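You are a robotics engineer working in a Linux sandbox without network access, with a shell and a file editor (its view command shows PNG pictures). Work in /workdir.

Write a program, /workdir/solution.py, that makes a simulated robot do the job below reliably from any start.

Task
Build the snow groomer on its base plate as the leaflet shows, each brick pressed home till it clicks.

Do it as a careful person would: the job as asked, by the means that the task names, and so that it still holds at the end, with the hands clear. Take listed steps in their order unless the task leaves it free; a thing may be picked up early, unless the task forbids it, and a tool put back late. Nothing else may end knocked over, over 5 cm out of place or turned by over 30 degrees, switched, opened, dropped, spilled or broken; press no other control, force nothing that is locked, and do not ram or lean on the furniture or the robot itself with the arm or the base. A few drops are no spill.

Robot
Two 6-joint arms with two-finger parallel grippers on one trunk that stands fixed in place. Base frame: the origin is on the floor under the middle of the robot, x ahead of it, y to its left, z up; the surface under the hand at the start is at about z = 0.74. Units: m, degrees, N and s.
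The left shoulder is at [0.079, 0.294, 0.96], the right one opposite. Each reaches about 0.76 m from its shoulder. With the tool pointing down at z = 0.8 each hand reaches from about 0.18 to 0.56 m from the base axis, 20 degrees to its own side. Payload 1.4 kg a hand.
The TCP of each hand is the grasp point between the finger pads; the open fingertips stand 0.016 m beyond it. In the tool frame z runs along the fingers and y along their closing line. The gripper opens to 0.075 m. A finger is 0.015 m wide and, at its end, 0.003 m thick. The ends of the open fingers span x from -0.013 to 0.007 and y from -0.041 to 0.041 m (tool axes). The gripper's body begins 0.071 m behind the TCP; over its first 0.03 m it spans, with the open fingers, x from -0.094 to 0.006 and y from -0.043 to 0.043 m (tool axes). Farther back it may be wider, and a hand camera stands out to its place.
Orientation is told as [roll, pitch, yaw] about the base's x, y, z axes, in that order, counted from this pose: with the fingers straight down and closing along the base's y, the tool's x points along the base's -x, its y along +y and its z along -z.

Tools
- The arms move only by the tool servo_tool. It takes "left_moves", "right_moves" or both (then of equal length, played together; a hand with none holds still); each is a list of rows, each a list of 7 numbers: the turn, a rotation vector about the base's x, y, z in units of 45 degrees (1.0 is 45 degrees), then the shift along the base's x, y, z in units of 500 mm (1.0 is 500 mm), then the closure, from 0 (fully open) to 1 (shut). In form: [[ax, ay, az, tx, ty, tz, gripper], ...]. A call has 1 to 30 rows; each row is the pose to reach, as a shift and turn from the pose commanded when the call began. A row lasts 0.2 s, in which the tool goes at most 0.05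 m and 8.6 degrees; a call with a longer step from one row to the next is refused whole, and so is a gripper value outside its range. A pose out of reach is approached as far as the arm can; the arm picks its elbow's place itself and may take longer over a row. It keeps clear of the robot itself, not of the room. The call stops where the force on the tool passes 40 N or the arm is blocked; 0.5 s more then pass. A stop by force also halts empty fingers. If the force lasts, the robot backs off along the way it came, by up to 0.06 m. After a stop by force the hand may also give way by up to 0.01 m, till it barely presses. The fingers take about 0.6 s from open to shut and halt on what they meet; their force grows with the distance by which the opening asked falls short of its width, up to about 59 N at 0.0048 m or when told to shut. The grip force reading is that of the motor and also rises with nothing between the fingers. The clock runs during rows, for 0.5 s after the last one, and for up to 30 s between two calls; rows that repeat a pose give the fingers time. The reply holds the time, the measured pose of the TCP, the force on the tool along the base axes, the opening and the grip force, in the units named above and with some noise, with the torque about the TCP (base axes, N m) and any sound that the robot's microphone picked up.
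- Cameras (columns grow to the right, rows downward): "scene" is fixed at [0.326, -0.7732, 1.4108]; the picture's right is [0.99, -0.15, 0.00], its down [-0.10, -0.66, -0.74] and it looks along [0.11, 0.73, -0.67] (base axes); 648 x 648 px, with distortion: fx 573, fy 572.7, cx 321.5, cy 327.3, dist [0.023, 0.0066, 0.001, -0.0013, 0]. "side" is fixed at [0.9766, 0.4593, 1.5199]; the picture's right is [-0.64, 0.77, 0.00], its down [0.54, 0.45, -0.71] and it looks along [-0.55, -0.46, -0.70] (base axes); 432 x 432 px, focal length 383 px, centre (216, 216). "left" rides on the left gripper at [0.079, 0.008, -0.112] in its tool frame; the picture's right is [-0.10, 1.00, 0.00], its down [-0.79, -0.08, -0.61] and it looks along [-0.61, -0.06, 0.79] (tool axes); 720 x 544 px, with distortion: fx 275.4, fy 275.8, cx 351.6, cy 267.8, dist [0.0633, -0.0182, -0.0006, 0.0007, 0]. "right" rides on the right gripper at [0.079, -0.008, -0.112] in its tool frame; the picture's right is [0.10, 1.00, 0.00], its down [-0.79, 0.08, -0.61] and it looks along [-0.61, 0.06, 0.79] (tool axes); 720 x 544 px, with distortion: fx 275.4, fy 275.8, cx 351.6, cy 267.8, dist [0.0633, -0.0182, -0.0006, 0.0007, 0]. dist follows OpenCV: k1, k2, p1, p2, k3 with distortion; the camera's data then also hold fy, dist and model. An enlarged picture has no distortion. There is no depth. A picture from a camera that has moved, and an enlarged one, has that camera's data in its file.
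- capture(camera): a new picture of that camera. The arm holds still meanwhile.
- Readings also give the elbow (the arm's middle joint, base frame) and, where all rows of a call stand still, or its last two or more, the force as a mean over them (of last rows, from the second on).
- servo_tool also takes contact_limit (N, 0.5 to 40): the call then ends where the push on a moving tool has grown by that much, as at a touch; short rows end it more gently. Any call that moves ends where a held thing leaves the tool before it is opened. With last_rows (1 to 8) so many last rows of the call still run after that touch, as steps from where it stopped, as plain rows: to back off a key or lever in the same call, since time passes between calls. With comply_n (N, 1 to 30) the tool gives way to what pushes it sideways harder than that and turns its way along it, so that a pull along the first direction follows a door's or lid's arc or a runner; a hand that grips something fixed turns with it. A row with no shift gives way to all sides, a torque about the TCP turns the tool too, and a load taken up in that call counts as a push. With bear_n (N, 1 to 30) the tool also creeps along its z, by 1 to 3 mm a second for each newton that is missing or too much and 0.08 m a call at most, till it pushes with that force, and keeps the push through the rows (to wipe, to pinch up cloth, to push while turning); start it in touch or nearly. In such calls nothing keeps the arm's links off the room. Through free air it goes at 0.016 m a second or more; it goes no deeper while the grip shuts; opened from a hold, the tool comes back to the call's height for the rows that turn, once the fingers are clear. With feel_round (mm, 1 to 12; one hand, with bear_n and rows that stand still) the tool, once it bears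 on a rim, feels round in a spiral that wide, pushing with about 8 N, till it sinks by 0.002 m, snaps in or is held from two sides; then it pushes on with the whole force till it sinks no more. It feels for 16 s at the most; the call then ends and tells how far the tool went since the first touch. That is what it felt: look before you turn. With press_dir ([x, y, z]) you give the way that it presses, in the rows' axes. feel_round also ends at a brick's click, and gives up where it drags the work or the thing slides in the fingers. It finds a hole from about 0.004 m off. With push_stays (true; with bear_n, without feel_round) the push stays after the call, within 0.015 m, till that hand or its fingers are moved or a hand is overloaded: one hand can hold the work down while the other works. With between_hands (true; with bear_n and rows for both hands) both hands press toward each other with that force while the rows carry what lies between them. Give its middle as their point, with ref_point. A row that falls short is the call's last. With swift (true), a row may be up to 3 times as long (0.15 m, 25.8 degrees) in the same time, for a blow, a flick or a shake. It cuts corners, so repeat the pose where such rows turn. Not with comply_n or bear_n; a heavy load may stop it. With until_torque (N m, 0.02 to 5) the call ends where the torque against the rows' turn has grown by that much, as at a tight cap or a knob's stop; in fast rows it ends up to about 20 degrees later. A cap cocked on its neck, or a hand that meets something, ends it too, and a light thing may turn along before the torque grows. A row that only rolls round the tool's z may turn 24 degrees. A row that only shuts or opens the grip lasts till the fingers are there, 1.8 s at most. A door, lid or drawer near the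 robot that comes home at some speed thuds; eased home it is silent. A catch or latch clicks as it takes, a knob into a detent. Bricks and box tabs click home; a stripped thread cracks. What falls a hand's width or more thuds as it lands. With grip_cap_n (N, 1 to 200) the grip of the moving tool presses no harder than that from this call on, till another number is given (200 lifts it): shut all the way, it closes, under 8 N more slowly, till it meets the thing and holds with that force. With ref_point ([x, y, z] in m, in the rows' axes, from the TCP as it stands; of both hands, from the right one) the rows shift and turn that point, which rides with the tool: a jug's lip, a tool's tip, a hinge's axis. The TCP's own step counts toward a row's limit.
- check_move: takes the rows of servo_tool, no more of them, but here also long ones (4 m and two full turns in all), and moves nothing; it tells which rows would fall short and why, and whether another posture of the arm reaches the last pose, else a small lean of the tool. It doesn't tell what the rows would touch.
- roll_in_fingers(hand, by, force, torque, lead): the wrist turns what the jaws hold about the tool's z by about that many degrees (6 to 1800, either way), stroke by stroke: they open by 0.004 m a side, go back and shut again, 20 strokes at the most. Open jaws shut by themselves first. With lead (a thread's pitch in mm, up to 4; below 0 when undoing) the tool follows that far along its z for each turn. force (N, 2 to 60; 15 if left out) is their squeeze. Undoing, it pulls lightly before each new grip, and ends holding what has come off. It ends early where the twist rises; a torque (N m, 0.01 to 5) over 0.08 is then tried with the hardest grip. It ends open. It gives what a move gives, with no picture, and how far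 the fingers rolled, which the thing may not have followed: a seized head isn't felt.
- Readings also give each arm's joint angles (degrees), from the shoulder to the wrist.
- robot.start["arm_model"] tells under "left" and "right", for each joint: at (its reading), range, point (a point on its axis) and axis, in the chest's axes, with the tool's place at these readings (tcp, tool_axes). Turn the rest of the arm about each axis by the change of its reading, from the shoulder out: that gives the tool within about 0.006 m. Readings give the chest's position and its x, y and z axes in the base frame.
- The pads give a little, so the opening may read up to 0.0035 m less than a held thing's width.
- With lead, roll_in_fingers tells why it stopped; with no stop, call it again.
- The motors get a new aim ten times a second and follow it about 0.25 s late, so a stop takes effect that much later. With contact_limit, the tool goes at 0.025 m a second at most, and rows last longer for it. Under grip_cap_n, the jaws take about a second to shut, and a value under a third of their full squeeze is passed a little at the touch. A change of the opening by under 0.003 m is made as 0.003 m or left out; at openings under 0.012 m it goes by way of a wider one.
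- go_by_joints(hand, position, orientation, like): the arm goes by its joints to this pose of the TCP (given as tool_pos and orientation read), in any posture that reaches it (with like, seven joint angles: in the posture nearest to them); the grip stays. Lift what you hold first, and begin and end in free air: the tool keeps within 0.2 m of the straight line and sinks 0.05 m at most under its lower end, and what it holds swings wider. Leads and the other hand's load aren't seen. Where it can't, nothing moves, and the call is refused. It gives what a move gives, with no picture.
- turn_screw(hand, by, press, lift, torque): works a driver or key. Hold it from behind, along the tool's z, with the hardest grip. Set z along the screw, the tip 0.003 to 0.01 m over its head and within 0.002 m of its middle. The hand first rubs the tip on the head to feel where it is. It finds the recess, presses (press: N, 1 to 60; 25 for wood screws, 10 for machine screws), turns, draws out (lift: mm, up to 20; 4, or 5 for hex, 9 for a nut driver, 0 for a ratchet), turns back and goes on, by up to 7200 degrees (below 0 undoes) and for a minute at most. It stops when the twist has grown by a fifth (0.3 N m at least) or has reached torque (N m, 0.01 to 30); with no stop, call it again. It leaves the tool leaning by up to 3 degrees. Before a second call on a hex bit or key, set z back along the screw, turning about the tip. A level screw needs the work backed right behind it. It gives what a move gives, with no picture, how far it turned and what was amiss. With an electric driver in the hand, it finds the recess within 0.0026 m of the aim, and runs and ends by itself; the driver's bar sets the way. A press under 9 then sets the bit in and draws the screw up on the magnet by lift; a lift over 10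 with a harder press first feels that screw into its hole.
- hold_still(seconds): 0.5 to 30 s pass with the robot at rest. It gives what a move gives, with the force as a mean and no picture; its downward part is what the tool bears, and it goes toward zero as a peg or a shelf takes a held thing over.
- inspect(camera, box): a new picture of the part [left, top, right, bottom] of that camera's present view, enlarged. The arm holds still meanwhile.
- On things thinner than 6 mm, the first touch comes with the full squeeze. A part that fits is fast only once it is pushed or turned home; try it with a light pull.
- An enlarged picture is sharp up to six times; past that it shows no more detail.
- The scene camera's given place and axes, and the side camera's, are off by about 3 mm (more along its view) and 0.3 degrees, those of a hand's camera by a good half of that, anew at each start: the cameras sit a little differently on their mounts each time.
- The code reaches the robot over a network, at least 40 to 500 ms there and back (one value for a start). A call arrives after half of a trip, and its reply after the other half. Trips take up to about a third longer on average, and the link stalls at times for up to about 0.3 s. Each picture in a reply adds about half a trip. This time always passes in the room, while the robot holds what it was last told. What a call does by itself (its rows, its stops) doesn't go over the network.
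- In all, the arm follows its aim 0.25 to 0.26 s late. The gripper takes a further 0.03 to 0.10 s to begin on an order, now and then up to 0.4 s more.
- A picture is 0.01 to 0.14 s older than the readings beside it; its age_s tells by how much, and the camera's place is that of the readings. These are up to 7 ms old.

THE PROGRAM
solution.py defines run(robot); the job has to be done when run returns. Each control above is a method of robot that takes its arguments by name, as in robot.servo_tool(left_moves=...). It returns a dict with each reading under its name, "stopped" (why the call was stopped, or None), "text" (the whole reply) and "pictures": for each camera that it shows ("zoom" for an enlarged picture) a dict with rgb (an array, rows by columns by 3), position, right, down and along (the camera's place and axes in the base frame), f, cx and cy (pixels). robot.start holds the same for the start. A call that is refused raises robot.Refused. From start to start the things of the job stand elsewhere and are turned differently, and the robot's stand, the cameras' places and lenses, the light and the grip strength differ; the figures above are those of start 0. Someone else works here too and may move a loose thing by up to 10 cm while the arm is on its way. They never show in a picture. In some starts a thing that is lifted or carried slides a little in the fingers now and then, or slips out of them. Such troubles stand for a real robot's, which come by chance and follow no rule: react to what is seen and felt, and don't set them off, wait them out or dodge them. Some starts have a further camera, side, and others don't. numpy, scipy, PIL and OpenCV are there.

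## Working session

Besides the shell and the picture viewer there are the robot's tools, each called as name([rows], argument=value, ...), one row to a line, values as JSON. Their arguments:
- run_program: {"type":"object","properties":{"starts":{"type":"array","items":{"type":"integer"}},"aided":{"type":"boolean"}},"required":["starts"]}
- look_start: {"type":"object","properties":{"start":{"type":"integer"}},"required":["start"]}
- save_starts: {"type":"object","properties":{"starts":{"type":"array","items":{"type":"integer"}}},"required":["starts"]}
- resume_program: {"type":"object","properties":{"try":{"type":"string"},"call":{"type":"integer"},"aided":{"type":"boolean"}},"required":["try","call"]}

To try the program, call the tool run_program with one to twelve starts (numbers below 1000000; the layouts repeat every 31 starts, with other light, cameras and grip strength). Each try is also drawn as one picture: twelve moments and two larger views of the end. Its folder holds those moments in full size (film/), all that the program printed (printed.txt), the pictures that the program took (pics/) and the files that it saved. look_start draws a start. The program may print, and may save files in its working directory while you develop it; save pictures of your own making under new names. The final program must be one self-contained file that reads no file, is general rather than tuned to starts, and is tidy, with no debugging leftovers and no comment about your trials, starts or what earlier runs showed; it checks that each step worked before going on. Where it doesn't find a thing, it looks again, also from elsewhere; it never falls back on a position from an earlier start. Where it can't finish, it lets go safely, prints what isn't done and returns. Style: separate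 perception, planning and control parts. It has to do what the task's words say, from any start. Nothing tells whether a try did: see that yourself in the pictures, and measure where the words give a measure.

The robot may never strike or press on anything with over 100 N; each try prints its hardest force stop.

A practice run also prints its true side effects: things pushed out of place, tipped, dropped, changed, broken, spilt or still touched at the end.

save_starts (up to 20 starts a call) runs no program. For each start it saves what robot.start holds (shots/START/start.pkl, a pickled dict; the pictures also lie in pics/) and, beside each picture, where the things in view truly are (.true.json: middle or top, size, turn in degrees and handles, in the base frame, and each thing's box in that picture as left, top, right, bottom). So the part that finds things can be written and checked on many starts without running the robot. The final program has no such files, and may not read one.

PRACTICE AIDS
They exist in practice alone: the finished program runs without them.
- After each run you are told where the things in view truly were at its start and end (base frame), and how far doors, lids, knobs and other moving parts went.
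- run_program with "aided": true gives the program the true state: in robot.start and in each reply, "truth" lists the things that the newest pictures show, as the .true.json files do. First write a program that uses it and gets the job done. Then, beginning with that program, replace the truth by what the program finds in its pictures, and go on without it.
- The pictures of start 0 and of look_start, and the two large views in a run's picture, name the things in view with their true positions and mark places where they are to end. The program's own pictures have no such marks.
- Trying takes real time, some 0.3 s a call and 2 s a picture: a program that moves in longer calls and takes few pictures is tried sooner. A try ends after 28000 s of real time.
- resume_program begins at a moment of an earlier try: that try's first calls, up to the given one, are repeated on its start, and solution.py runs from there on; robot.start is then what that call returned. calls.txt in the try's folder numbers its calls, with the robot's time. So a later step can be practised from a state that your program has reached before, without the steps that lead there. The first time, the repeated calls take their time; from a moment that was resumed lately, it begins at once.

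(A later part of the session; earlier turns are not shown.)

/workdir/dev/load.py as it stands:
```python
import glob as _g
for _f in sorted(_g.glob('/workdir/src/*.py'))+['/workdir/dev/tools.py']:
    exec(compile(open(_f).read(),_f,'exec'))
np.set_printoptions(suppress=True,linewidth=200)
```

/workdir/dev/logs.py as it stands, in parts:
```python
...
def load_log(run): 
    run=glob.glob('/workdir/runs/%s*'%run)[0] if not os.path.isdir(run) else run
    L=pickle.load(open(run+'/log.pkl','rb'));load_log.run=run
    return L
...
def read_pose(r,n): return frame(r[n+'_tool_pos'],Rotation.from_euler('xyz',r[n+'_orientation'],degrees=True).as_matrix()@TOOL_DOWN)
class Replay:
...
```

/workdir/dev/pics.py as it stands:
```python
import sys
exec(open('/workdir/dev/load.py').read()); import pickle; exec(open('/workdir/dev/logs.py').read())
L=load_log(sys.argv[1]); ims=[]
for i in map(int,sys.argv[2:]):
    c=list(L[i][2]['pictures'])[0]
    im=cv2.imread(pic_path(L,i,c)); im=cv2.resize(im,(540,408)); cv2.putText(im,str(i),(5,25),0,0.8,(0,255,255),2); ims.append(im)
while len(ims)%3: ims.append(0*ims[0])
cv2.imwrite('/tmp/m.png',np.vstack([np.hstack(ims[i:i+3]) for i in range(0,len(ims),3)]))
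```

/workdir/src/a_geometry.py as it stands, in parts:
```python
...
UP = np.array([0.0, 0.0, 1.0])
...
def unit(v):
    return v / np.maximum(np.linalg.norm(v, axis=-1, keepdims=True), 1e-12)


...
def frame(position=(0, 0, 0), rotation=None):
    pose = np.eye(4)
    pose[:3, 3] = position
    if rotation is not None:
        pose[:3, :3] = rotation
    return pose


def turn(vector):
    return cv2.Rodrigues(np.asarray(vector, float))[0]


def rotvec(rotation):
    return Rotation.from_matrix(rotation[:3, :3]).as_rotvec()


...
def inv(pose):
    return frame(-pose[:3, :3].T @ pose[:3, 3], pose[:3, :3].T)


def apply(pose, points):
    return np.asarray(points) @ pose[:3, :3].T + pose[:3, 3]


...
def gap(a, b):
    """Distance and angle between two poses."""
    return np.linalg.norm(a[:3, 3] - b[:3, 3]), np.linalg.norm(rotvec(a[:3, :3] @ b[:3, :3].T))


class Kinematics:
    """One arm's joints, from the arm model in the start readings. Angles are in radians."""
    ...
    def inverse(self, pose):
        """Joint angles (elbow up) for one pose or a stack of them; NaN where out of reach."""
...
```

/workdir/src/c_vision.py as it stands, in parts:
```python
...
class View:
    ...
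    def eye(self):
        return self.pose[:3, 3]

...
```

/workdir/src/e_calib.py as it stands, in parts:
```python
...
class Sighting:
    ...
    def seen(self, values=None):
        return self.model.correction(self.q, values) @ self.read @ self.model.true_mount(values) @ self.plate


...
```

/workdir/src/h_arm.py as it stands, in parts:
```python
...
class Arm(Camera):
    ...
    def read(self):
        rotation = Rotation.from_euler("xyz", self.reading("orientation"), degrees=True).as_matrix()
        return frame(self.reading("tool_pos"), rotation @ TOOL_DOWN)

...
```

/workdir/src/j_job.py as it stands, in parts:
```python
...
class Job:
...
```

```bash
cd /workdir; python3 - <<'E'
import pickle, numpy as np
L=pickle.load(open('/workdir/runs/017_start51/log.pkl','rb'))
for h,a,b in (('left',120,147),('right',250,256)):
  for i in range(a,b):
    n,k,r=L[i]
    if n=='inspect': continue
    rows=np.array(k[h+'_moves'])
    print(i,{x:y for x,y in k.items() if 'moves' not in x and x!='press_dir'},len(rows),(rows[-1,3:6]*500).round(1),(rows[-1,:3]*45).round(1),'|',(np.array(r[h+'_tool_pos'])*1e3).round(1),r[h+'_orientation'],r[h+'_contact_force'],r[h+'_wrist_torque'])
E
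```

```text
120 {} 1 [ 1.2 -0.4  0.8] [-0.1  0.   0.5] | [387.3 -84.  779.8] [-2.7, -9.9, -91.0] [-2.1, 3.2, -0.2] [-0.02, -0.02, -0.02]
122 {'bear_n': 25, 'feel_round': 5} 5 [0. 0. 0.] [0. 0. 0.] | [382.8 -84.1 777.3] [0.1, -12.0, -91.4] [3.9, -4.4, 10.2] [0.12, 0.18, 0.03]
124 {} 1 [0.  0.  6.8] [0. 0. 0.] | [373.5 -74.5 778.2] [-2.2, -9.8, -91.0] [-3.3, 3.8, 0.5] [0.0, -0.03, 0.0]
125 {} 1 [-0.  0.  5.] [-0.  0.  0.] | [372.4 -72.4 779.7] [-2.6, -9.4, -90.9] [0.3, 0.4, -0.8] [0.02, -0.05, 0.01]
127 {} 3 [ 8.3 -8.9  0.7] [-0.3  0.1 -0.7] | [379.8 -81.6 783.9] [-2.9, -10.0, -91.1] [-3.8, 3.0, 0.2] [0.03, -0.05, 0.02]
129 {} 1 [ 3.3 -1.4 -0.8] [ 0.2 -0.3 -0.4] | [382.5 -84.3 782.4] [-2.7, -10.1, -91.5] [-2.8, 3.3, -0.4] [-0.01, -0.02, 0.0]
131 {} 1 [0.9 0.5 0.3] [ 0.3 -0.2 -0.1] | [383.2 -84.  782.8] [-2.8, -9.9, -91.8] [-3.0, 3.2, 0.3] [0.0, 0.0, 0.03]
133 {'bear_n': 25, 'feel_round': 12} 5 [0. 0. 0.] [0. 0. 0.] | [378.5 -82.9 776.5] [0.2, -12.2, -92.4] [4.0, -4.7, 11.4] [-0.02, 0.12, 0.05]
135 {} 1 [0.  0.  7.6] [ 0. -0. -0.] | [371.1 -74.  777.7] [-1.6, -10.3, -92.1] [-0.1, -0.6, 0.9] [-0.04, -0.07, -0.02]
136 {} 1 [-0.  0.  5.] [0. 0. 0.] | [367.5 -69.2 779.7] [-2.5, -9.2, -91.9] [0.2, 0.7, -2.0] [-0.02, -0.03, 0.01]
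138 {} 2 [ 4.8 -7.6  0.8] [-0.5  0.  -1.6] | [372.3 -77.9 784.1] [-2.4, -10.1, -93.3] [-3.2, 4.2, 0.5] [-0.01, -0.04, 0.02]
140 {} 1 [ 0.6 -1.4 -0.6] [ 0.3  0.1 -0.7] | [372.6 -80.3 784.6] [-2.4, -9.9, -94.0] [-2.2, 3.7, 0.6] [-0.03, 0.01, 0.01]
142 {'bear_n': 25, 'feel_round': 8} 5 [0. 0. 0.] [0. 0. 0.] | [375.  -79.2 772.1] [-2.6, -10.7, -94.1] [-6.1, 2.6, 9.9] [-0.04, -0.15, -0.02]
144 {'bear_n': 30} 12 [0. 0. 0.] [0. 0. 0.] | [372.9 -76.8 765.5] [-3.3, -10.0, -94.0] [-5.6, 1.6, 28.3] [0.03, -0.51, -0.03]
145 {'bear_n': 30} 12 [-1.2  0.   0. ] [-0.  -2.7  0. ] | [369.4 -77.6 763.9] [-2.1, -10.9, -94.5] [1.5, 0.5, 31.4] [0.05, 1.02, -0.14]
146 {} 3 [ 1.2 -0.  18.2] [ 0.   2.7 -0. ] | [376.8 -79.6 771.4] [-2.2, -11.0, -94.7] [-6.7, 4.0, 11.5] [-0.4, -0.63, -0.03]
251 {'bear_n': 25, 'feel_round': 5} 5 [0. 0. 0.] [0. 0. 0.] | [409.7  11.6 776.9] [-0.3, 1.5, 84.0] [-1.1, -3.9, 8.0] [0.2, -0.09, 0.01]
253 {} 1 [0.  0.  5.3] [ 0. -0. -0.] | [406.8  14.2 778. ] [0.6, 0.9, 83.9] [1.1, 0.0, 1.6] [-0.01, -0.02, 0.05]
254 {} 1 [-0. -0.  5.] [0. 0. 0.] | [404.   14.2 779.1] [1.3, 1.0, 83.9] [-0.4, -1.2, -2.3] [0.0, -0.04, 0.03]
```

```bash
cd /workdir; cat > /tmp/k.py <<'E'
exec(open('/workdir/dev/load.py').read()); import pickle; exec(open('/workdir/dev/logs.py').read())
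def jac(kin,q):
    pose=np.eye(4);cols=[]
    for point,axis,angle in zip(kin.points,kin.axes,q-kin.at):
        cols.append((apply(pose,point),pose[:3,:3]@axis))
        r=turn(axis*angle);pose=pose@frame(point-r@point,r)
    tcp=(pose@kin.tool)[:3,3]
    return np.array([np.r_[np.cross(a,tcp-p),a] for p,a in cols]).T
def data(run):
    L=load_log(run);S=L[0][2];out=[]
    for h in ('left','right'):
        kin=Kinematics(S['arm_model'][h],np.array(S['chest position']));prev=None
        for i,(n,k,r) in enumerate(L):
            if n!='servo_tool' or h+'_moves' not in k: continue
            T=read_pose(r,h);q=kin.inverse(T);W=np.r_[r[h+'_contact_force'],r[h+'_wrist_torque']]
            if np.isnan(q).any(): prev=None;continue
            J=jac(kin,q);tau=-J.T@W;row=np.array(k[h+'_moves'][-1])
            ok=not r['stopped'] and 'bear_n' not in k and 'out of reach' not in r['text']
            if prev and ok and np.linalg.norm(row[3:6])<.06 and np.linalg.norm(row[:3])<.15 and abs(row[6]-prev[4])<.01:
                T0,q0,tau0,W0,_=prev
                goal=frame(T0[:3,3]+row[3:6]*.5,turn(np.radians(row[:3]*45))@T0[:3,:3])
                dq=kin.inverse(goal)-q
                out.append((dq,tau-tau0,max(abs(W[:3]).max(),abs(W0[:3]).max()),i,h))
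            prev=T,q,tau,W,row[6]
    return out
for run in ['016_start53','017_start51','017_start43','018_start32','018_start34','018_start36','018_start37','018_start40','018_start53']:
    D=[d for d in data(run) if np.isfinite(d[0]).all()]
    for lab,sel in (('free',lambda d:d[2]<8),('cont',lambda d:d[2]>=8)):
        dq=np.array([d[0] for d in D if sel(d)]);dt=np.array([d[1] for d in D if sel(d)])
        c=(dq*dt).sum(0)/(dt*dt).sum(0);res=dq-dt*c
        print(run,lab,len(dq),'K',(1/c).round(0),'res deg',np.degrees(res.std(0)).round(2),'of',np.degrees(dq.std(0)).round(2))
E
python3 /tmp/k.py
```

```text
016_start53 free 140 K [ 3668. -7757.  1002.  -783.   336.   420.] res deg [0.08 0.32 0.53 0.43 0.17 0.17] of [0.08 0.32 0.54 0.44 0.17 0.17]
016_start53 cont 21 K [2206.  503.  328.  382.  771. -199.] res deg [0.05 0.22 0.4  0.82 0.06 0.19] of [0.05 0.33 0.36 0.82 0.06 0.2 ]
017_start51 free 111 K [-2156.   364. -1262.   536.  6815.   739.] res deg [0.08 0.23 0.38 0.38 0.18 0.18] of [0.08 0.27 0.38 0.39 0.18 0.18]
017_start51 cont 19 K [477. 606. 319.  95.  29.  45.] res deg [0.07 0.27 0.42 1.7  0.43 0.21] of [0.12 0.58 0.74 1.78 0.54 0.23]
017_start43 free 31 K [2358.  509. -973. 5009.  347. 1878.] res deg [0.12 0.25 0.35 0.43 0.34 0.17] of [0.12 0.28 0.35 0.43 0.34 0.17]
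017_start43 cont 7 K [961. 361. 265.  43. 942.  94.] res deg [0.13 0.15 0.24 0.95 0.15 0.12] of [0.11 0.33 0.33 0.84 0.14 0.13]
018_start32 free 84 K [-3186.   477.  1462.   659.  1650. -1399.] res deg [0.08 0.33 0.63 0.55 0.14 0.18] of [0.08 0.37 0.63 0.55 0.14 0.18]
018_start32 cont 12 K [329. 521. 267.  84.  19.  35.] res deg [0.1  0.11 0.32 0.86 0.6  0.25] of [0.2  0.2  0.26 0.66 0.71 0.28]
018_start34 free 99 K [ 33509.    345.   1212. -25762.  -3664.    213.] res deg [0.08 0.26 0.37 0.46 0.16 0.15] of [0.08 0.34 0.38 0.46 0.16 0.16]
018_start34 cont 7 K [374. 493. 246.  43.  70.  38.] res deg [0.08 0.15 0.43 1.09 0.76 0.27] of [0.28 0.22 0.36 0.97 0.74 0.36]
018_start36 free 144 K [1616.  329. 1894.  459.   42.  430.] res deg [0.09 0.26 0.43 0.44 0.39 0.17] of [0.09 0.33 0.43 0.45 0.43 0.17]
018_start36 cont 16 K [685. 560. 244.  91.  39. 372.] res deg [0.07 0.25 0.52 1.11 0.57 0.2 ] of [0.11 0.21 0.6  1.08 0.66 0.2 ]
018_start37 free 150 K [ 3452.   464.  3496.  2122. 12736.  5788.] res deg [0.1  0.32 0.55 0.5  0.23 0.19] of [0.1  0.35 0.56 0.5  0.23 0.19]
018_start37 cont 57 K [  800.   537.   324. 16353.    58.   383.] res deg [0.09 0.28 0.6  1.71 0.24 0.18] of [0.1  0.75 0.9  1.71 0.34 0.18]
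018_start40 free 119 K [ 87633.    306. -51453.    474.    934.    557.] res deg [0.06 0.25 0.38 0.39 0.14 0.16] of [0.06 0.34 0.38 0.4  0.14 0.16]
018_start40 cont 10 K [ 346.  535.  306. 1897.   18.  -44.] res deg [0.07 0.16 0.38 0.92 0.43 0.2 ] of [0.2  0.2  0.42 0.92 0.59 0.24]
018_start53 free 126 K [3983.  416. -909. 1226. -519.  384.] res deg [0.08 0.25 0.48 0.43 0.16 0.14] of [0.08 0.31 0.49 0.44 0.16 0.14]
018_start53 cont 22 K [ 512.  570.  239.  424. -136. 2082.] res deg [0.09 0.31 0.62 0.84 0.29 0.12] of [0.11 0.36 0.61 0.87 0.29 0.12]
```

```bash
cd /workdir; cat >> /tmp/k.py <<'E'
print()
for run in ['017_start51','018_start36','018_start53']:
    L=load_log(run)
    for d in data(run):
        if d[2]>=8 and abs(d[0]).max()>.012:
            i=d[3];p=max(j for j in range(i) if L[j][0]=='servo_tool')
            print(i,'prev',L[p][1].get('bear_n'),L[p][1].get('feel_round'),bool(L[p][2]['stopped']),'dq',np.degrees(d[0]).round(1),'dtau',d[1].round(2))
E
python3 /tmp/k.py | tail -n +19 | cut -c1-150
```

```text
124 prev 25 5 False dq [-0.  -0.5 -0.4 -2.2  0.3 -0. ] dtau [-0.15 -6.44 -5.57 -2.51  0.03 -0.25]
135 prev 25 12 False dq [ 0.  -0.4 -0.8 -1.5  0.1  0. ] dtau [-0.33 -5.95 -4.3  -1.36  0.03 -0.08]
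146 prev 30 None False dq [-0.3 -0.2 -2.1  4.  -1.9  0.1] dtau [-1.89 -9.35 -5.72 -0.46 -0.23 -0.12]
147 prev None None False dq [-0.  -1.1  0.7  0.1 -0.1  0. ] dtau [ 0.97 -4.   -1.65  0.26 -0.09  0.05]
460 prev None None False dq [-0.2  0.6  0.3 -0.9 -0.4 -0.5] dtau [-0.72  5.03  2.81 -0.5  -0.1  -0.17]
524 prev None None False dq [-0.   0.6  0.4 -1.2  0.1 -0.3] dtau [-0.85  4.61  2.89 -0.35  0.   -0.14]
588 prev None None False dq [-0.2  0.6  0.3 -1.  -0.1 -0.5] dtau [-0.86  5.56  4.37  0.19 -0.14 -0.11]
652 prev None None False dq [ 0.   0.7  0.2 -0.8 -0.2 -0.2] dtau [-0.96  4.4   3.49  0.05  0.28 -0.07]
716 prev None None False dq [-0.2  0.4  0.6 -1.1 -0.2 -0.3] dtau [-0.36  3.26  2.17 -0.01 -0.12 -0.02]
780 prev None None False dq [-0.1  0.4  0.6 -1.3 -0.1 -0.3] dtau [-0.67  4.26  3.57  0.51  0.06 -0.01]
844 prev None None False dq [-0.2  0.4  0.6 -1.2 -0.2 -0.3] dtau [-0.76  5.17  3.77 -0.26  0.04 -0.17]
83 prev None None False dq [-0.2 -0.6 -0.5  0.4  0.5 -0.7] dtau [-0.74 -4.07 -1.87  0.38  0.13 -0.21]
209 prev 30 None False dq [ 0.  -0.8 -1.3  3.7 -0.2 -0.1] dtau [  0.89 -10.17  -6.21  -0.28   0.05  -0.14]
253 prev 25 5 False dq [-0.1 -0.4 -0.1  0.4  1.1 -0.2] dtau [-0.72 -2.27 -0.26  1.08  0.29  0.12]
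265 prev 30 None False dq [-0.  -0.9 -0.7  2.4 -0.1 -0. ] dtau [ 0.07 -7.41 -4.41 -0.58  0.15 -0.18]
266 prev None None False dq [ 0.  -0.6 -0.8  1.3 -0.   0. ] dtau [ 0.85 -5.18 -2.71  0.06 -0.17  0.08]
332 prev 30 None False dq [ 0.1 -0.9 -1.1  2.6  0.3  0. ] dtau [ 0.73 -7.88 -3.51  0.85  0.28  0.13]
333 prev None None False dq [ 0.2 -0.4 -0.6  1.3 -0.   0.1] dtau [ 1.34 -4.2  -1.74  0.63 -0.14  0.12]
90 prev 30 None False dq [-0.  -0.7 -1.3  3.   0.  -0. ] dtau [-0.07 -6.97 -2.84  1.04 -0.08  0.05]
91 prev None None False dq [-0.  -0.6 -0.5  1.2 -0.   0.1] dtau [-0.05 -6.58 -4.99 -1.42  0.03  0.01]
133 prev 30 None False dq [-0.  -0.6 -1.4  2.8  0.2  0.1] dtau [-0.25 -7.49 -3.63  0.28  0.02 -0.05]
134 prev None None False dq [-0.  -0.5 -0.5  1.3 -0.1 -0.1] dtau [ 0.77 -4.35 -2.07  0.26 -0.31  0.  ]
169 prev 30 None False dq [ 0.  -0.6 -1.5  2.8  0.1  0.1] dtau [-0.03 -6.64 -2.03  1.65  0.29  0.14]
170 prev None None False dq [ 0.1 -0.8 -0.2  1.  -0.  -0. ] dtau [-0.17 -6.48 -4.64 -1.75 -0.2  -0.3 ]
221 prev 10 None False dq [ 0.  -0.3 -0.3  0.7 -0.   0. ] dtau [ 0.33 -1.72  0.1   1.03 -0.15  0.26]
253 prev 30 None False dq [ 0.1 -1.1 -0.2  2.   0.   0. ] dtau [ 1.42 -4.85 -1.31  1.14 -0.21 -0.  ]
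254 prev None None False dq [-0.1 -0.6 -0.8  1.5 -0.  -0. ] dtau [-0.54 -6.53 -3.15  0.34 -0.03  0.12]
302 prev 30 None False dq [ 0.2 -0.3 -2.   4.   0.8  0.3] dtau [ 2.71 -8.57 -5.19 -0.11 -0.11 -0.1 ]
303 prev None None False dq [-0.  -0.6 -0.1  0.8 -0.  -0. ] dtau [-0.53 -3.25 -0.24  1.34  0.24  0.28]
437 prev 25 4 False dq [-0.2 -0.5 -0.3  0.6 -1.7  0.7] dtau [-1.16 -3.6  -1.94 -0.06 -0.35 -0.06]
459 prev 25 4 False dq [ 0.1 -0.6  0.2  0.1 -1.6  0.5] dtau [-0.94 -2.93 -2.57 -0.81 -0.36  0.18]
481 prev 25 4 False dq [-0.1 -0.2 -0.6  1.1 -1.3  0.2] dtau [-0.92 -2.75 -1.96 -0.38 -0.33  0.12]
76 prev 30 None False dq [-0.  -1.  -1.   2.6 -0.   0. ] dtau [ 0.26 -7.52 -2.65  0.8  -0.07 -0.02]
77 prev None None False dq [ 0.1 -0.5 -0.6  1.3 -0.   0. ] dtau [-0.15 -3.96 -1.63  0.34  0.19 -0.09]
109 prev 30 None False dq [-0.  -1.  -0.7  2.5  0.   0.1] dtau [-0.3  -6.54 -1.33  1.51 -0.04 -0.15]
110 prev None None False dq [-0.  -0.5 -0.4  1.  -0.  -0. ] dtau [ 0.26 -3.62 -1.84  0.23 -0.12 -0.12]
146 prev 30 None False dq [-0.4 -1.  -0.9  3.  -1.1 -0.5] dtau [-0.91 -7.34 -2.81  1.1   0.07  0.1 ]
147 prev None None False dq [ 0.2 -0.5 -0.3  1.   0.1  0.1] dtau [ 0.86 -4.25 -2.33  0.01  0.02  0.  ]
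188 prev 30 None False dq [ 0.1 -0.9 -0.9  2.4  0.1  0. ] dtau [-0.04 -6.23 -2.12  1.07  0.16  0.17]
189 prev None None False dq [-0.  -0.5 -0.7  1.4  0.  -0. ] dtau [ 0.52 -5.73 -3.31 -0.29  0.15 -0.11]
220 prev 30 None False dq [-0.  -1.1 -0.9  2.7 -0.1  0. ] dtau [ 0.35 -9.48 -4.82  0.22  0.    0.02]
221 prev None None False dq [ 0.  -0.5 -0.3  0.8  0.1  0. ] dtau [ 0.69 -4.7  -3.43 -1.   -0.08 -0.14]
252 prev 30 None False dq [-0.1 -0.9 -1.   2.5  0.   0. ] dtau [ 0.28 -9.5  -5.79 -1.19 -0.11 -0.2 ]
253 prev None None False dq [ 0.  -0.3 -0.7  1.3 -0.   0. ] dtau [ 0.04 -4.99 -2.72 -0.24 -0.13 -0.11]
364 prev 30 None False dq [ 0.1 -0.7 -1.4  2.9 -0.  -0. ] dtau [-0.4  -8.07 -4.26 -0.01 -0.03 -0.02]
365 prev None None False dq [-0.  -0.6 -0.2  0.8  0.1  0.1] dtau [ 0.28 -4.32 -2.98 -0.73 -0.02  0.14]
411 prev 30 None False dq [ 0.1 -1.1 -0.5  2.   0.2  0.1] dtau [ 0.09 -8.58 -5.36 -1.01  0.    0.16]
412 prev None None False dq [-0.  -0.3 -1.   1.4  0.   0. ] dtau [-0.24 -5.17 -2.97 -0.34  0.02  0.02]
443 prev 30 None False dq [ 0.1  0.6 -3.3  4.2  0.4  0. ] dtau [ 0.34 -6.48 -4.02 -0.17  0.05 -0.11]
444 prev None None False dq [ 0.  -0.6 -0.7  1.4  0.   0.1] dtau [ 0.66 -5.42 -2.78  0.1  -0.09  0.01]
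467 prev 30 None False dq [-0.  -0.8 -1.2  2.5  0.1  0. ] dtau [ 0.37 -8.04 -4.96 -0.58 -0.1   0.11]
468 prev None None False dq [ 0.  -0.5 -0.4  0.9  0.   0. ] dtau [-1.07 -4.54 -2.04  0.38  0.1  -0.08]
510 prev 30 None False dq [ 0.2 -0.6 -1.2  2.4  0.7  0.1] dtau [ 1.23 -5.19 -1.86  0.56 -0.05  0.19]
511 prev None None False dq [-0.  -0.7 -1.   1.8  0.  -0.1] dtau [-0.09 -8.98 -6.77 -1.79 -0.12 -0.27]
```

```bash
cd /workdir; cat > /tmp/k2.py <<'E'
exec(open('/workdir/dev/load.py').read()); import pickle; exec(open('/workdir/dev/logs.py').read())
def show(run,a,b):
    L=load_log(run);S=L[0][2];prev={}
    for i,(n,k,r) in enumerate(L):
        if n!='servo_tool': continue
        h='left' if 'left_moves' in k else 'right'
        T=read_pose(r,h);base=np.array([.06,.3 if h=='left' else -.3]);e=unit(np.r_[T[:2,3]-base,0]);t=np.cross(UP,e);B=np.array([e,t,UP])
        row=np.array(k[h+'_moves'][-1]);F=B@r[h+'_contact_force'];M=B@r[h+'_wrist_torque']
        if a<=i<=b and h in prev:
            d=B@(T-prev[h])[:3,3]*1e3;w=np.degrees(B@rotvec(T@inv(prev[h])))
            print(i,'bear%-3s'%k.get('bear_n','') if 'bear_n' in k else 'grip   ' if abs(row[6]-prev[h+'g'])>.01 else '       ','cmd',*('%5.1f'%x for x in B@row[3:6]*500),*('%4.1f'%x for x in B@row[:2+1]*45),'| went',*('%5.1f'%x for x in d),*('%4.1f'%x for x in w),'| F',*('%5.1f'%x for x in F),*('%5.2f'%x for x in M),str(r.get('heard',''))[:20])
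        prev[h]=T;prev[h+'g']=row[6]
import sys
for j in range(1,len(sys.argv),3): show(sys.argv[j],int(sys.argv[j+1]),int(sys.argv[j+2]));print()
E
cp /tmp/k2.py dev/moves.py; python3 dev/moves.py 018_start53 68 79 018_start53 140 149 018_start53 436 446 018_start37 183 193
```

```text
68         cmd   1.2   0.6  -0.4 -0.2 -0.1 -0.1 | went   1.6   1.4  -1.0 -0.1 -0.0  0.2 | F  -3.5  -0.8   0.2 -0.02 -0.00  0.00 
70 bear3   cmd   0.2  -0.4  -5.2  0.0  0.0  0.0 | went   2.8  -0.6  -5.1 -0.1 -0.5 -0.1 | F   1.1  -0.6   5.0 -0.01 -0.02 -0.05 
72         cmd   0.0   0.0   9.0  0.0  0.0  0.0 | went  -1.9   0.0   3.0  0.0  0.4 -0.0 | F   3.8  -0.9  -1.3  0.01 -0.03 -0.03 
74 bear10  cmd   0.0   0.0   0.0  0.0  0.0  0.0 | went  -1.1  -0.5  -4.3  0.0  0.1  0.0 | F  -0.9  -0.5  11.1 -0.05  0.06  0.05 
75 bear30  cmd   0.0   0.0   0.0  0.0  0.0  0.0 | went  -1.2   0.7  -8.1  0.2  0.4 -0.1 | F  -5.6  -1.6  29.2 -0.14  0.01  0.02 click
76         cmd   0.0   0.0  16.8  0.0  0.0  0.0 | went   1.9  -0.1   5.3  0.0 -0.6 -0.0 | F   1.1  -1.1  11.5  0.08  0.24  0.00 
77         cmd   0.0   0.0   7.7  0.0  0.0 -0.0 | went   0.5   0.6   1.5  0.0 -0.2  0.1 | F   3.2  -1.3   2.2  0.05  0.07 -0.02 
78 grip    cmd   0.0   0.0   0.0  0.0  0.0  0.0 | went   0.5  -0.2   0.5 -0.0 -0.1 -0.0 | F   0.9   0.0   0.0 -0.00  0.02 -0.03 
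79         cmd   0.1  -0.0  40.1 -0.0 -0.0 -0.0 | went  -1.9   1.1  36.6 -0.2  0.7  0.1 | F  -0.7   0.7  -1.1  0.01 -0.04  0.03 

141         cmd   0.0   0.0   9.0  0.0  0.0  0.0 | went  -0.4   0.0   4.9  0.0  0.2  0.0 | F   4.5   0.2  -3.2 -0.01  0.04  0.01 
143 bear10  cmd   0.0   0.0   0.0  0.0  0.0  0.0 | went  -0.4  -0.5  -8.0 -0.1  0.0  0.0 | F   1.0   0.8  10.8  0.03  0.09 -0.01 
144 bear30  cmd   0.0   0.0   0.0  0.0  0.0  0.0 | went  -3.2  -0.3  -5.9 -1.0  0.9 -0.2 | F  -2.4   5.0  30.0 -0.32 -0.07 -0.01 
145 bear30  cmd  -0.1   0.8   0.1 -2.0 -0.3  0.0 | went  -0.6   0.9  -1.3 -1.2 -0.3  0.2 | F  -1.1   1.4  30.0  0.58  0.23 -0.01 click
146         cmd   0.1  -0.8  17.2  2.0  0.3 -0.0 | went   4.0  -0.7   6.7  1.0 -0.8 -0.1 | F   1.9   3.4  10.5 -0.28  0.07 -0.01 
147         cmd   0.0   0.0   7.0  0.0  0.0  0.0 | went   0.6  -0.9   2.0  0.1 -0.2 -0.0 | F   1.3   1.5   0.4 -0.21 -0.03 -0.02 pop
148 grip    cmd   0.0   0.0   0.0  0.0  0.0  0.0 | went  -0.9   1.2  -1.5  0.8  0.1  0.0 | F   2.8   0.4  -0.9 -0.03  0.01 -0.02 
149         cmd   0.1   0.0  40.1  0.0 -0.0 -0.0 | went   2.4   0.3  38.8  0.0 -0.4  0.2 | F   3.7   0.5  -1.1  0.02 -0.05  0.00 

437         cmd   0.0   0.0   9.0  0.0  0.0  0.0 | went   0.7   1.7   5.7  0.3 -0.1  0.1 | F  -5.3  -0.4  -1.8  0.00 -0.07  0.05 
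439 bear10  cmd   0.0   0.0   0.0  0.0  0.0  0.0 | went  -0.5  -0.6  -6.3 -0.3 -0.1 -0.0 | F  -0.5   0.9   8.9  0.11  0.05 -0.03 
440 bear30  cmd   0.0   0.0   0.0  0.0  0.0  0.0 | went  -2.9  -0.6  -8.4 -0.3  0.4 -0.1 | F   2.2   1.0  29.8  0.67  0.72 -0.11 
441 bear30  cmd   1.1  -1.0  -0.0  2.5  2.9  0.0 | went   0.9  -2.1  -3.2  1.0  2.8 -0.3 | F  -5.0   5.0  28.2 -0.29 -1.00  0.18 
442 bear30  cmd  -1.7   0.6   0.0 -1.5 -4.3 -0.0 | went  -2.4   1.0  -1.0 -0.3 -3.3  0.3 | F   3.9   2.3  30.8  0.46  1.26 -0.07 click, pop
443         cmd   0.5   0.4  17.9 -1.0  1.4  0.0 | went   3.6   1.2   7.8 -0.5 -0.0 -0.0 | F  -2.3   1.4  16.3  0.24  0.07  0.00 
444         cmd   0.0   0.0  10.9  0.0 -0.0 -0.0 | went   0.6  -0.2   2.4 -0.0  0.0  0.1 | F  -2.4   0.1   4.7 -0.01  0.04 -0.01 
445 grip    cmd   0.0   0.0   0.0  0.0  0.0  0.0 | went   0.4   0.6  -0.6  0.0  0.0  0.0 | F  -3.9  -0.3   2.3  0.05  0.04  0.02 
446         cmd   0.1   0.0  40.0  0.0 -0.0  0.0 | went  -0.2   0.2  36.3  0.0  0.4  0.0 | F   5.9   0.5  -1.4 -0.07 -0.04 -0.01 

183 bear4   cmd  -1.0   0.1  -7.8  0.0 -0.0 -0.0 | went  -1.9   0.4  -8.6  0.2  0.2  0.1 | F   0.0  -0.6   5.8 -0.03  0.01  0.00 
185         cmd   0.0   0.0   9.0 -0.0  0.0  0.0 | went   0.8   0.2   2.9  0.0  0.0  0.0 | F  -2.2   0.8  -0.5 -0.00 -0.02  0.01 
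187 bear10  cmd   0.0   0.0   0.0  0.0  0.0  0.0 | went  -0.3   0.6  -6.5  0.1 -0.1  0.0 | F   0.8  -0.1   9.1 -0.09  0.21  0.05 
188 bear30  cmd   0.0   0.0   0.0  0.0  0.0  0.0 | went  -2.8   1.2  -5.7  0.9  0.9  0.2 | F  -0.9  -1.6  29.1 -0.11  0.38  0.05 
189 bear30  cmd   0.5   0.2  -0.0 -0.5  1.3 -0.0 | went  -0.5   0.2  -1.9 -0.3  1.3  0.1 | F   2.6  -1.8  29.8 -0.41 -0.06  0.02 click
190         cmd  -0.5  -0.2  17.2  0.5 -1.3  0.0 | went   3.1  -1.4   6.6  0.1 -2.1 -0.2 | F   5.1  -0.5  17.7 -0.11  0.61  0.05 
191         cmd   0.0   0.0  11.8 -0.0  0.0  0.0 | went   0.6   1.0   2.2  0.0 -0.0  0.1 | F  -6.5  -0.2   2.1  0.05  0.02 -0.04 pop
192 grip    cmd   0.0   0.0   0.0  0.0  0.0  0.0 | went   0.3   0.1   0.5  0.1 -0.1  0.0 | F   0.1  -0.8   1.1  0.02  0.01 -0.04 
193         cmd  -0.4   0.0  40.1  0.0 -0.0 -0.0 | went  -2.3  -1.6  34.4 -0.4  0.4  0.1 | F   0.4   0.1  -1.1 -0.01 -0.03 -0.02 
```

```bash
cd /workdir
cat > /tmp/c.py <<'E'
import sys,time,resource
exec(open('/workdir/dev/load.py').read()); import pickle; exec(open('/workdir/dev/logs.py').read())
_c=calibrate; last=[None]
def calibrate(s):
    p=_c(s); last[0]=(s,p); return p
for run in sys.argv[1:]:
    r=Replay(run); j=Job(r); t=time.time(); j.calibrate(); s,p=last[0]
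    print(run,len(s),'mm',[round(1e3*gap(x.seen(),p)[0],1) for x in s],'deg',[round(np.degrees(gap(x.seen(),p)[1]),1) for x in s],'%.0fs'%(time.time()-t),resource.getrusage(0).ru_maxrss//1000,'MB')
E
(python3 /tmp/c.py 018_start32 018_start34 018_start36 & python3 /tmp/c.py 018_start37 018_start40 018_start53; wait) 2>&1 | sed 's/np.float64//g; s/[()]//g'
```

```text
018_start32 12 mm [1.8, 1.3, 1.8, 1.4, 1.2, 1.6, 5.4, 2.0, 0.6, 1.9, 1.9, 1.2] deg [0.2, 0.3, 0.3, 0.3, 0.3, 0.3, 0.4, 0.3, 0.3, 0.3, 0.1, 0.2] 33s 376 MB
018_start34 12 mm [1.7, 0.7, 0.1, 0.7, 1.0, 0.9, 6.6, 2.0, 1.8, 1.0, 0.7, 1.9] deg [0.2, 0.4, 0.2, 0.2, 0.3, 0.1, 0.5, 0.4, 0.4, 0.4, 0.1, 0.4] 36s 433 MB
018_start36 12 mm [1.4, 0.4, 0.6, 0.9, 1.0, 2.0, 2.6, 0.9, 2.1, 0.6, 0.7, 0.6] deg [0.2, 0.1, 0.2, 0.2, 0.1, 0.3, 0.1, 0.3, 0.3, 0.1, 0.3, 0.3] 36s 464 MB
018_start37 12 mm [2.1, 0.9, 3.0, 1.7, 1.6, 2.0, 3.0, 1.7, 2.4, 1.8, 1.0, 1.5] deg [0.4, 0.4, 0.6, 0.3, 0.5, 0.4, 0.2, 0.4, 0.0, 0.1, 0.1, 0.2] 38s 372 MB
018_start40 12 mm [1.4, 2.0, 0.6, 0.4, 1.6, 1.7, 3.7, 1.2, 2.5, 1.4, 1.1, 2.1] deg [0.2, 0.3, 0.2, 0.3, 0.2, 0.2, 0.5, 0.3, 0.3, 0.4, 0.3, 0.3] 39s 425 MB
018_start53 12 mm [3.7, 2.3, 1.3, 1.5, 1.0, 0.8, 3.1, 1.1, 1.6, 1.8, 0.4, 1.0] deg [0.4, 0.4, 0.3, 0.2, 0.2, 0.2, 0.2, 0.2, 0.3, 0.2, 0.1, 0.2] 41s 475 MB
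```

```bash
cd /workdir; cat dev/sub.py; mkdir -p bak && cp -r src bak/src_ctx4; python3 - <<'E'
import pickle
L=pickle.load(open('/workdir/runs/018_start53/log.pkl','rb'))
print(repr(L[442][2]['heard'])); print(L[442][2]['text'][-600:])
E
```

```text
def sub(path, old, new, count=1):
    path='/workdir/'+path;s=open(path).read(); assert old in s, (path, old); open(path,'w').write(s.replace(old,new,count))
'click, pop'
, 66.3, 90.6, -1.8]
left_elbow: [0.0331, 0.2872, 1.2192]
right_tool_pos: [0.4796, -0.059, 0.7962]
right_orientation: [-1.9, -3.3, 88.6]
right_contact_force: [2.2, 3.9, 30.8]
right_mean force: [2.76, 4.79, 31.18]
right_wrist_torque: [-0.23, 1.32, -0.07]
right_opening: 0.0627
right_grasp_force: 53.7
right_joint angles: [33.6, 59.5, 0.0, 57.0, 60.1, 88.4, -54.9]
right_elbow: [0.2659, -0.1629, 1.0941]
right joints allow a turn about the tool's z of: [180.0, -60.0]
chest position: [-0.0004, 0.0001, 0.96]
chest axes: [[1.0, 0.0, 0.0004], [0.0, 1.0, -0.0002], [-0.0004, 0.0002, 1.0]]
heard: click, pop
```

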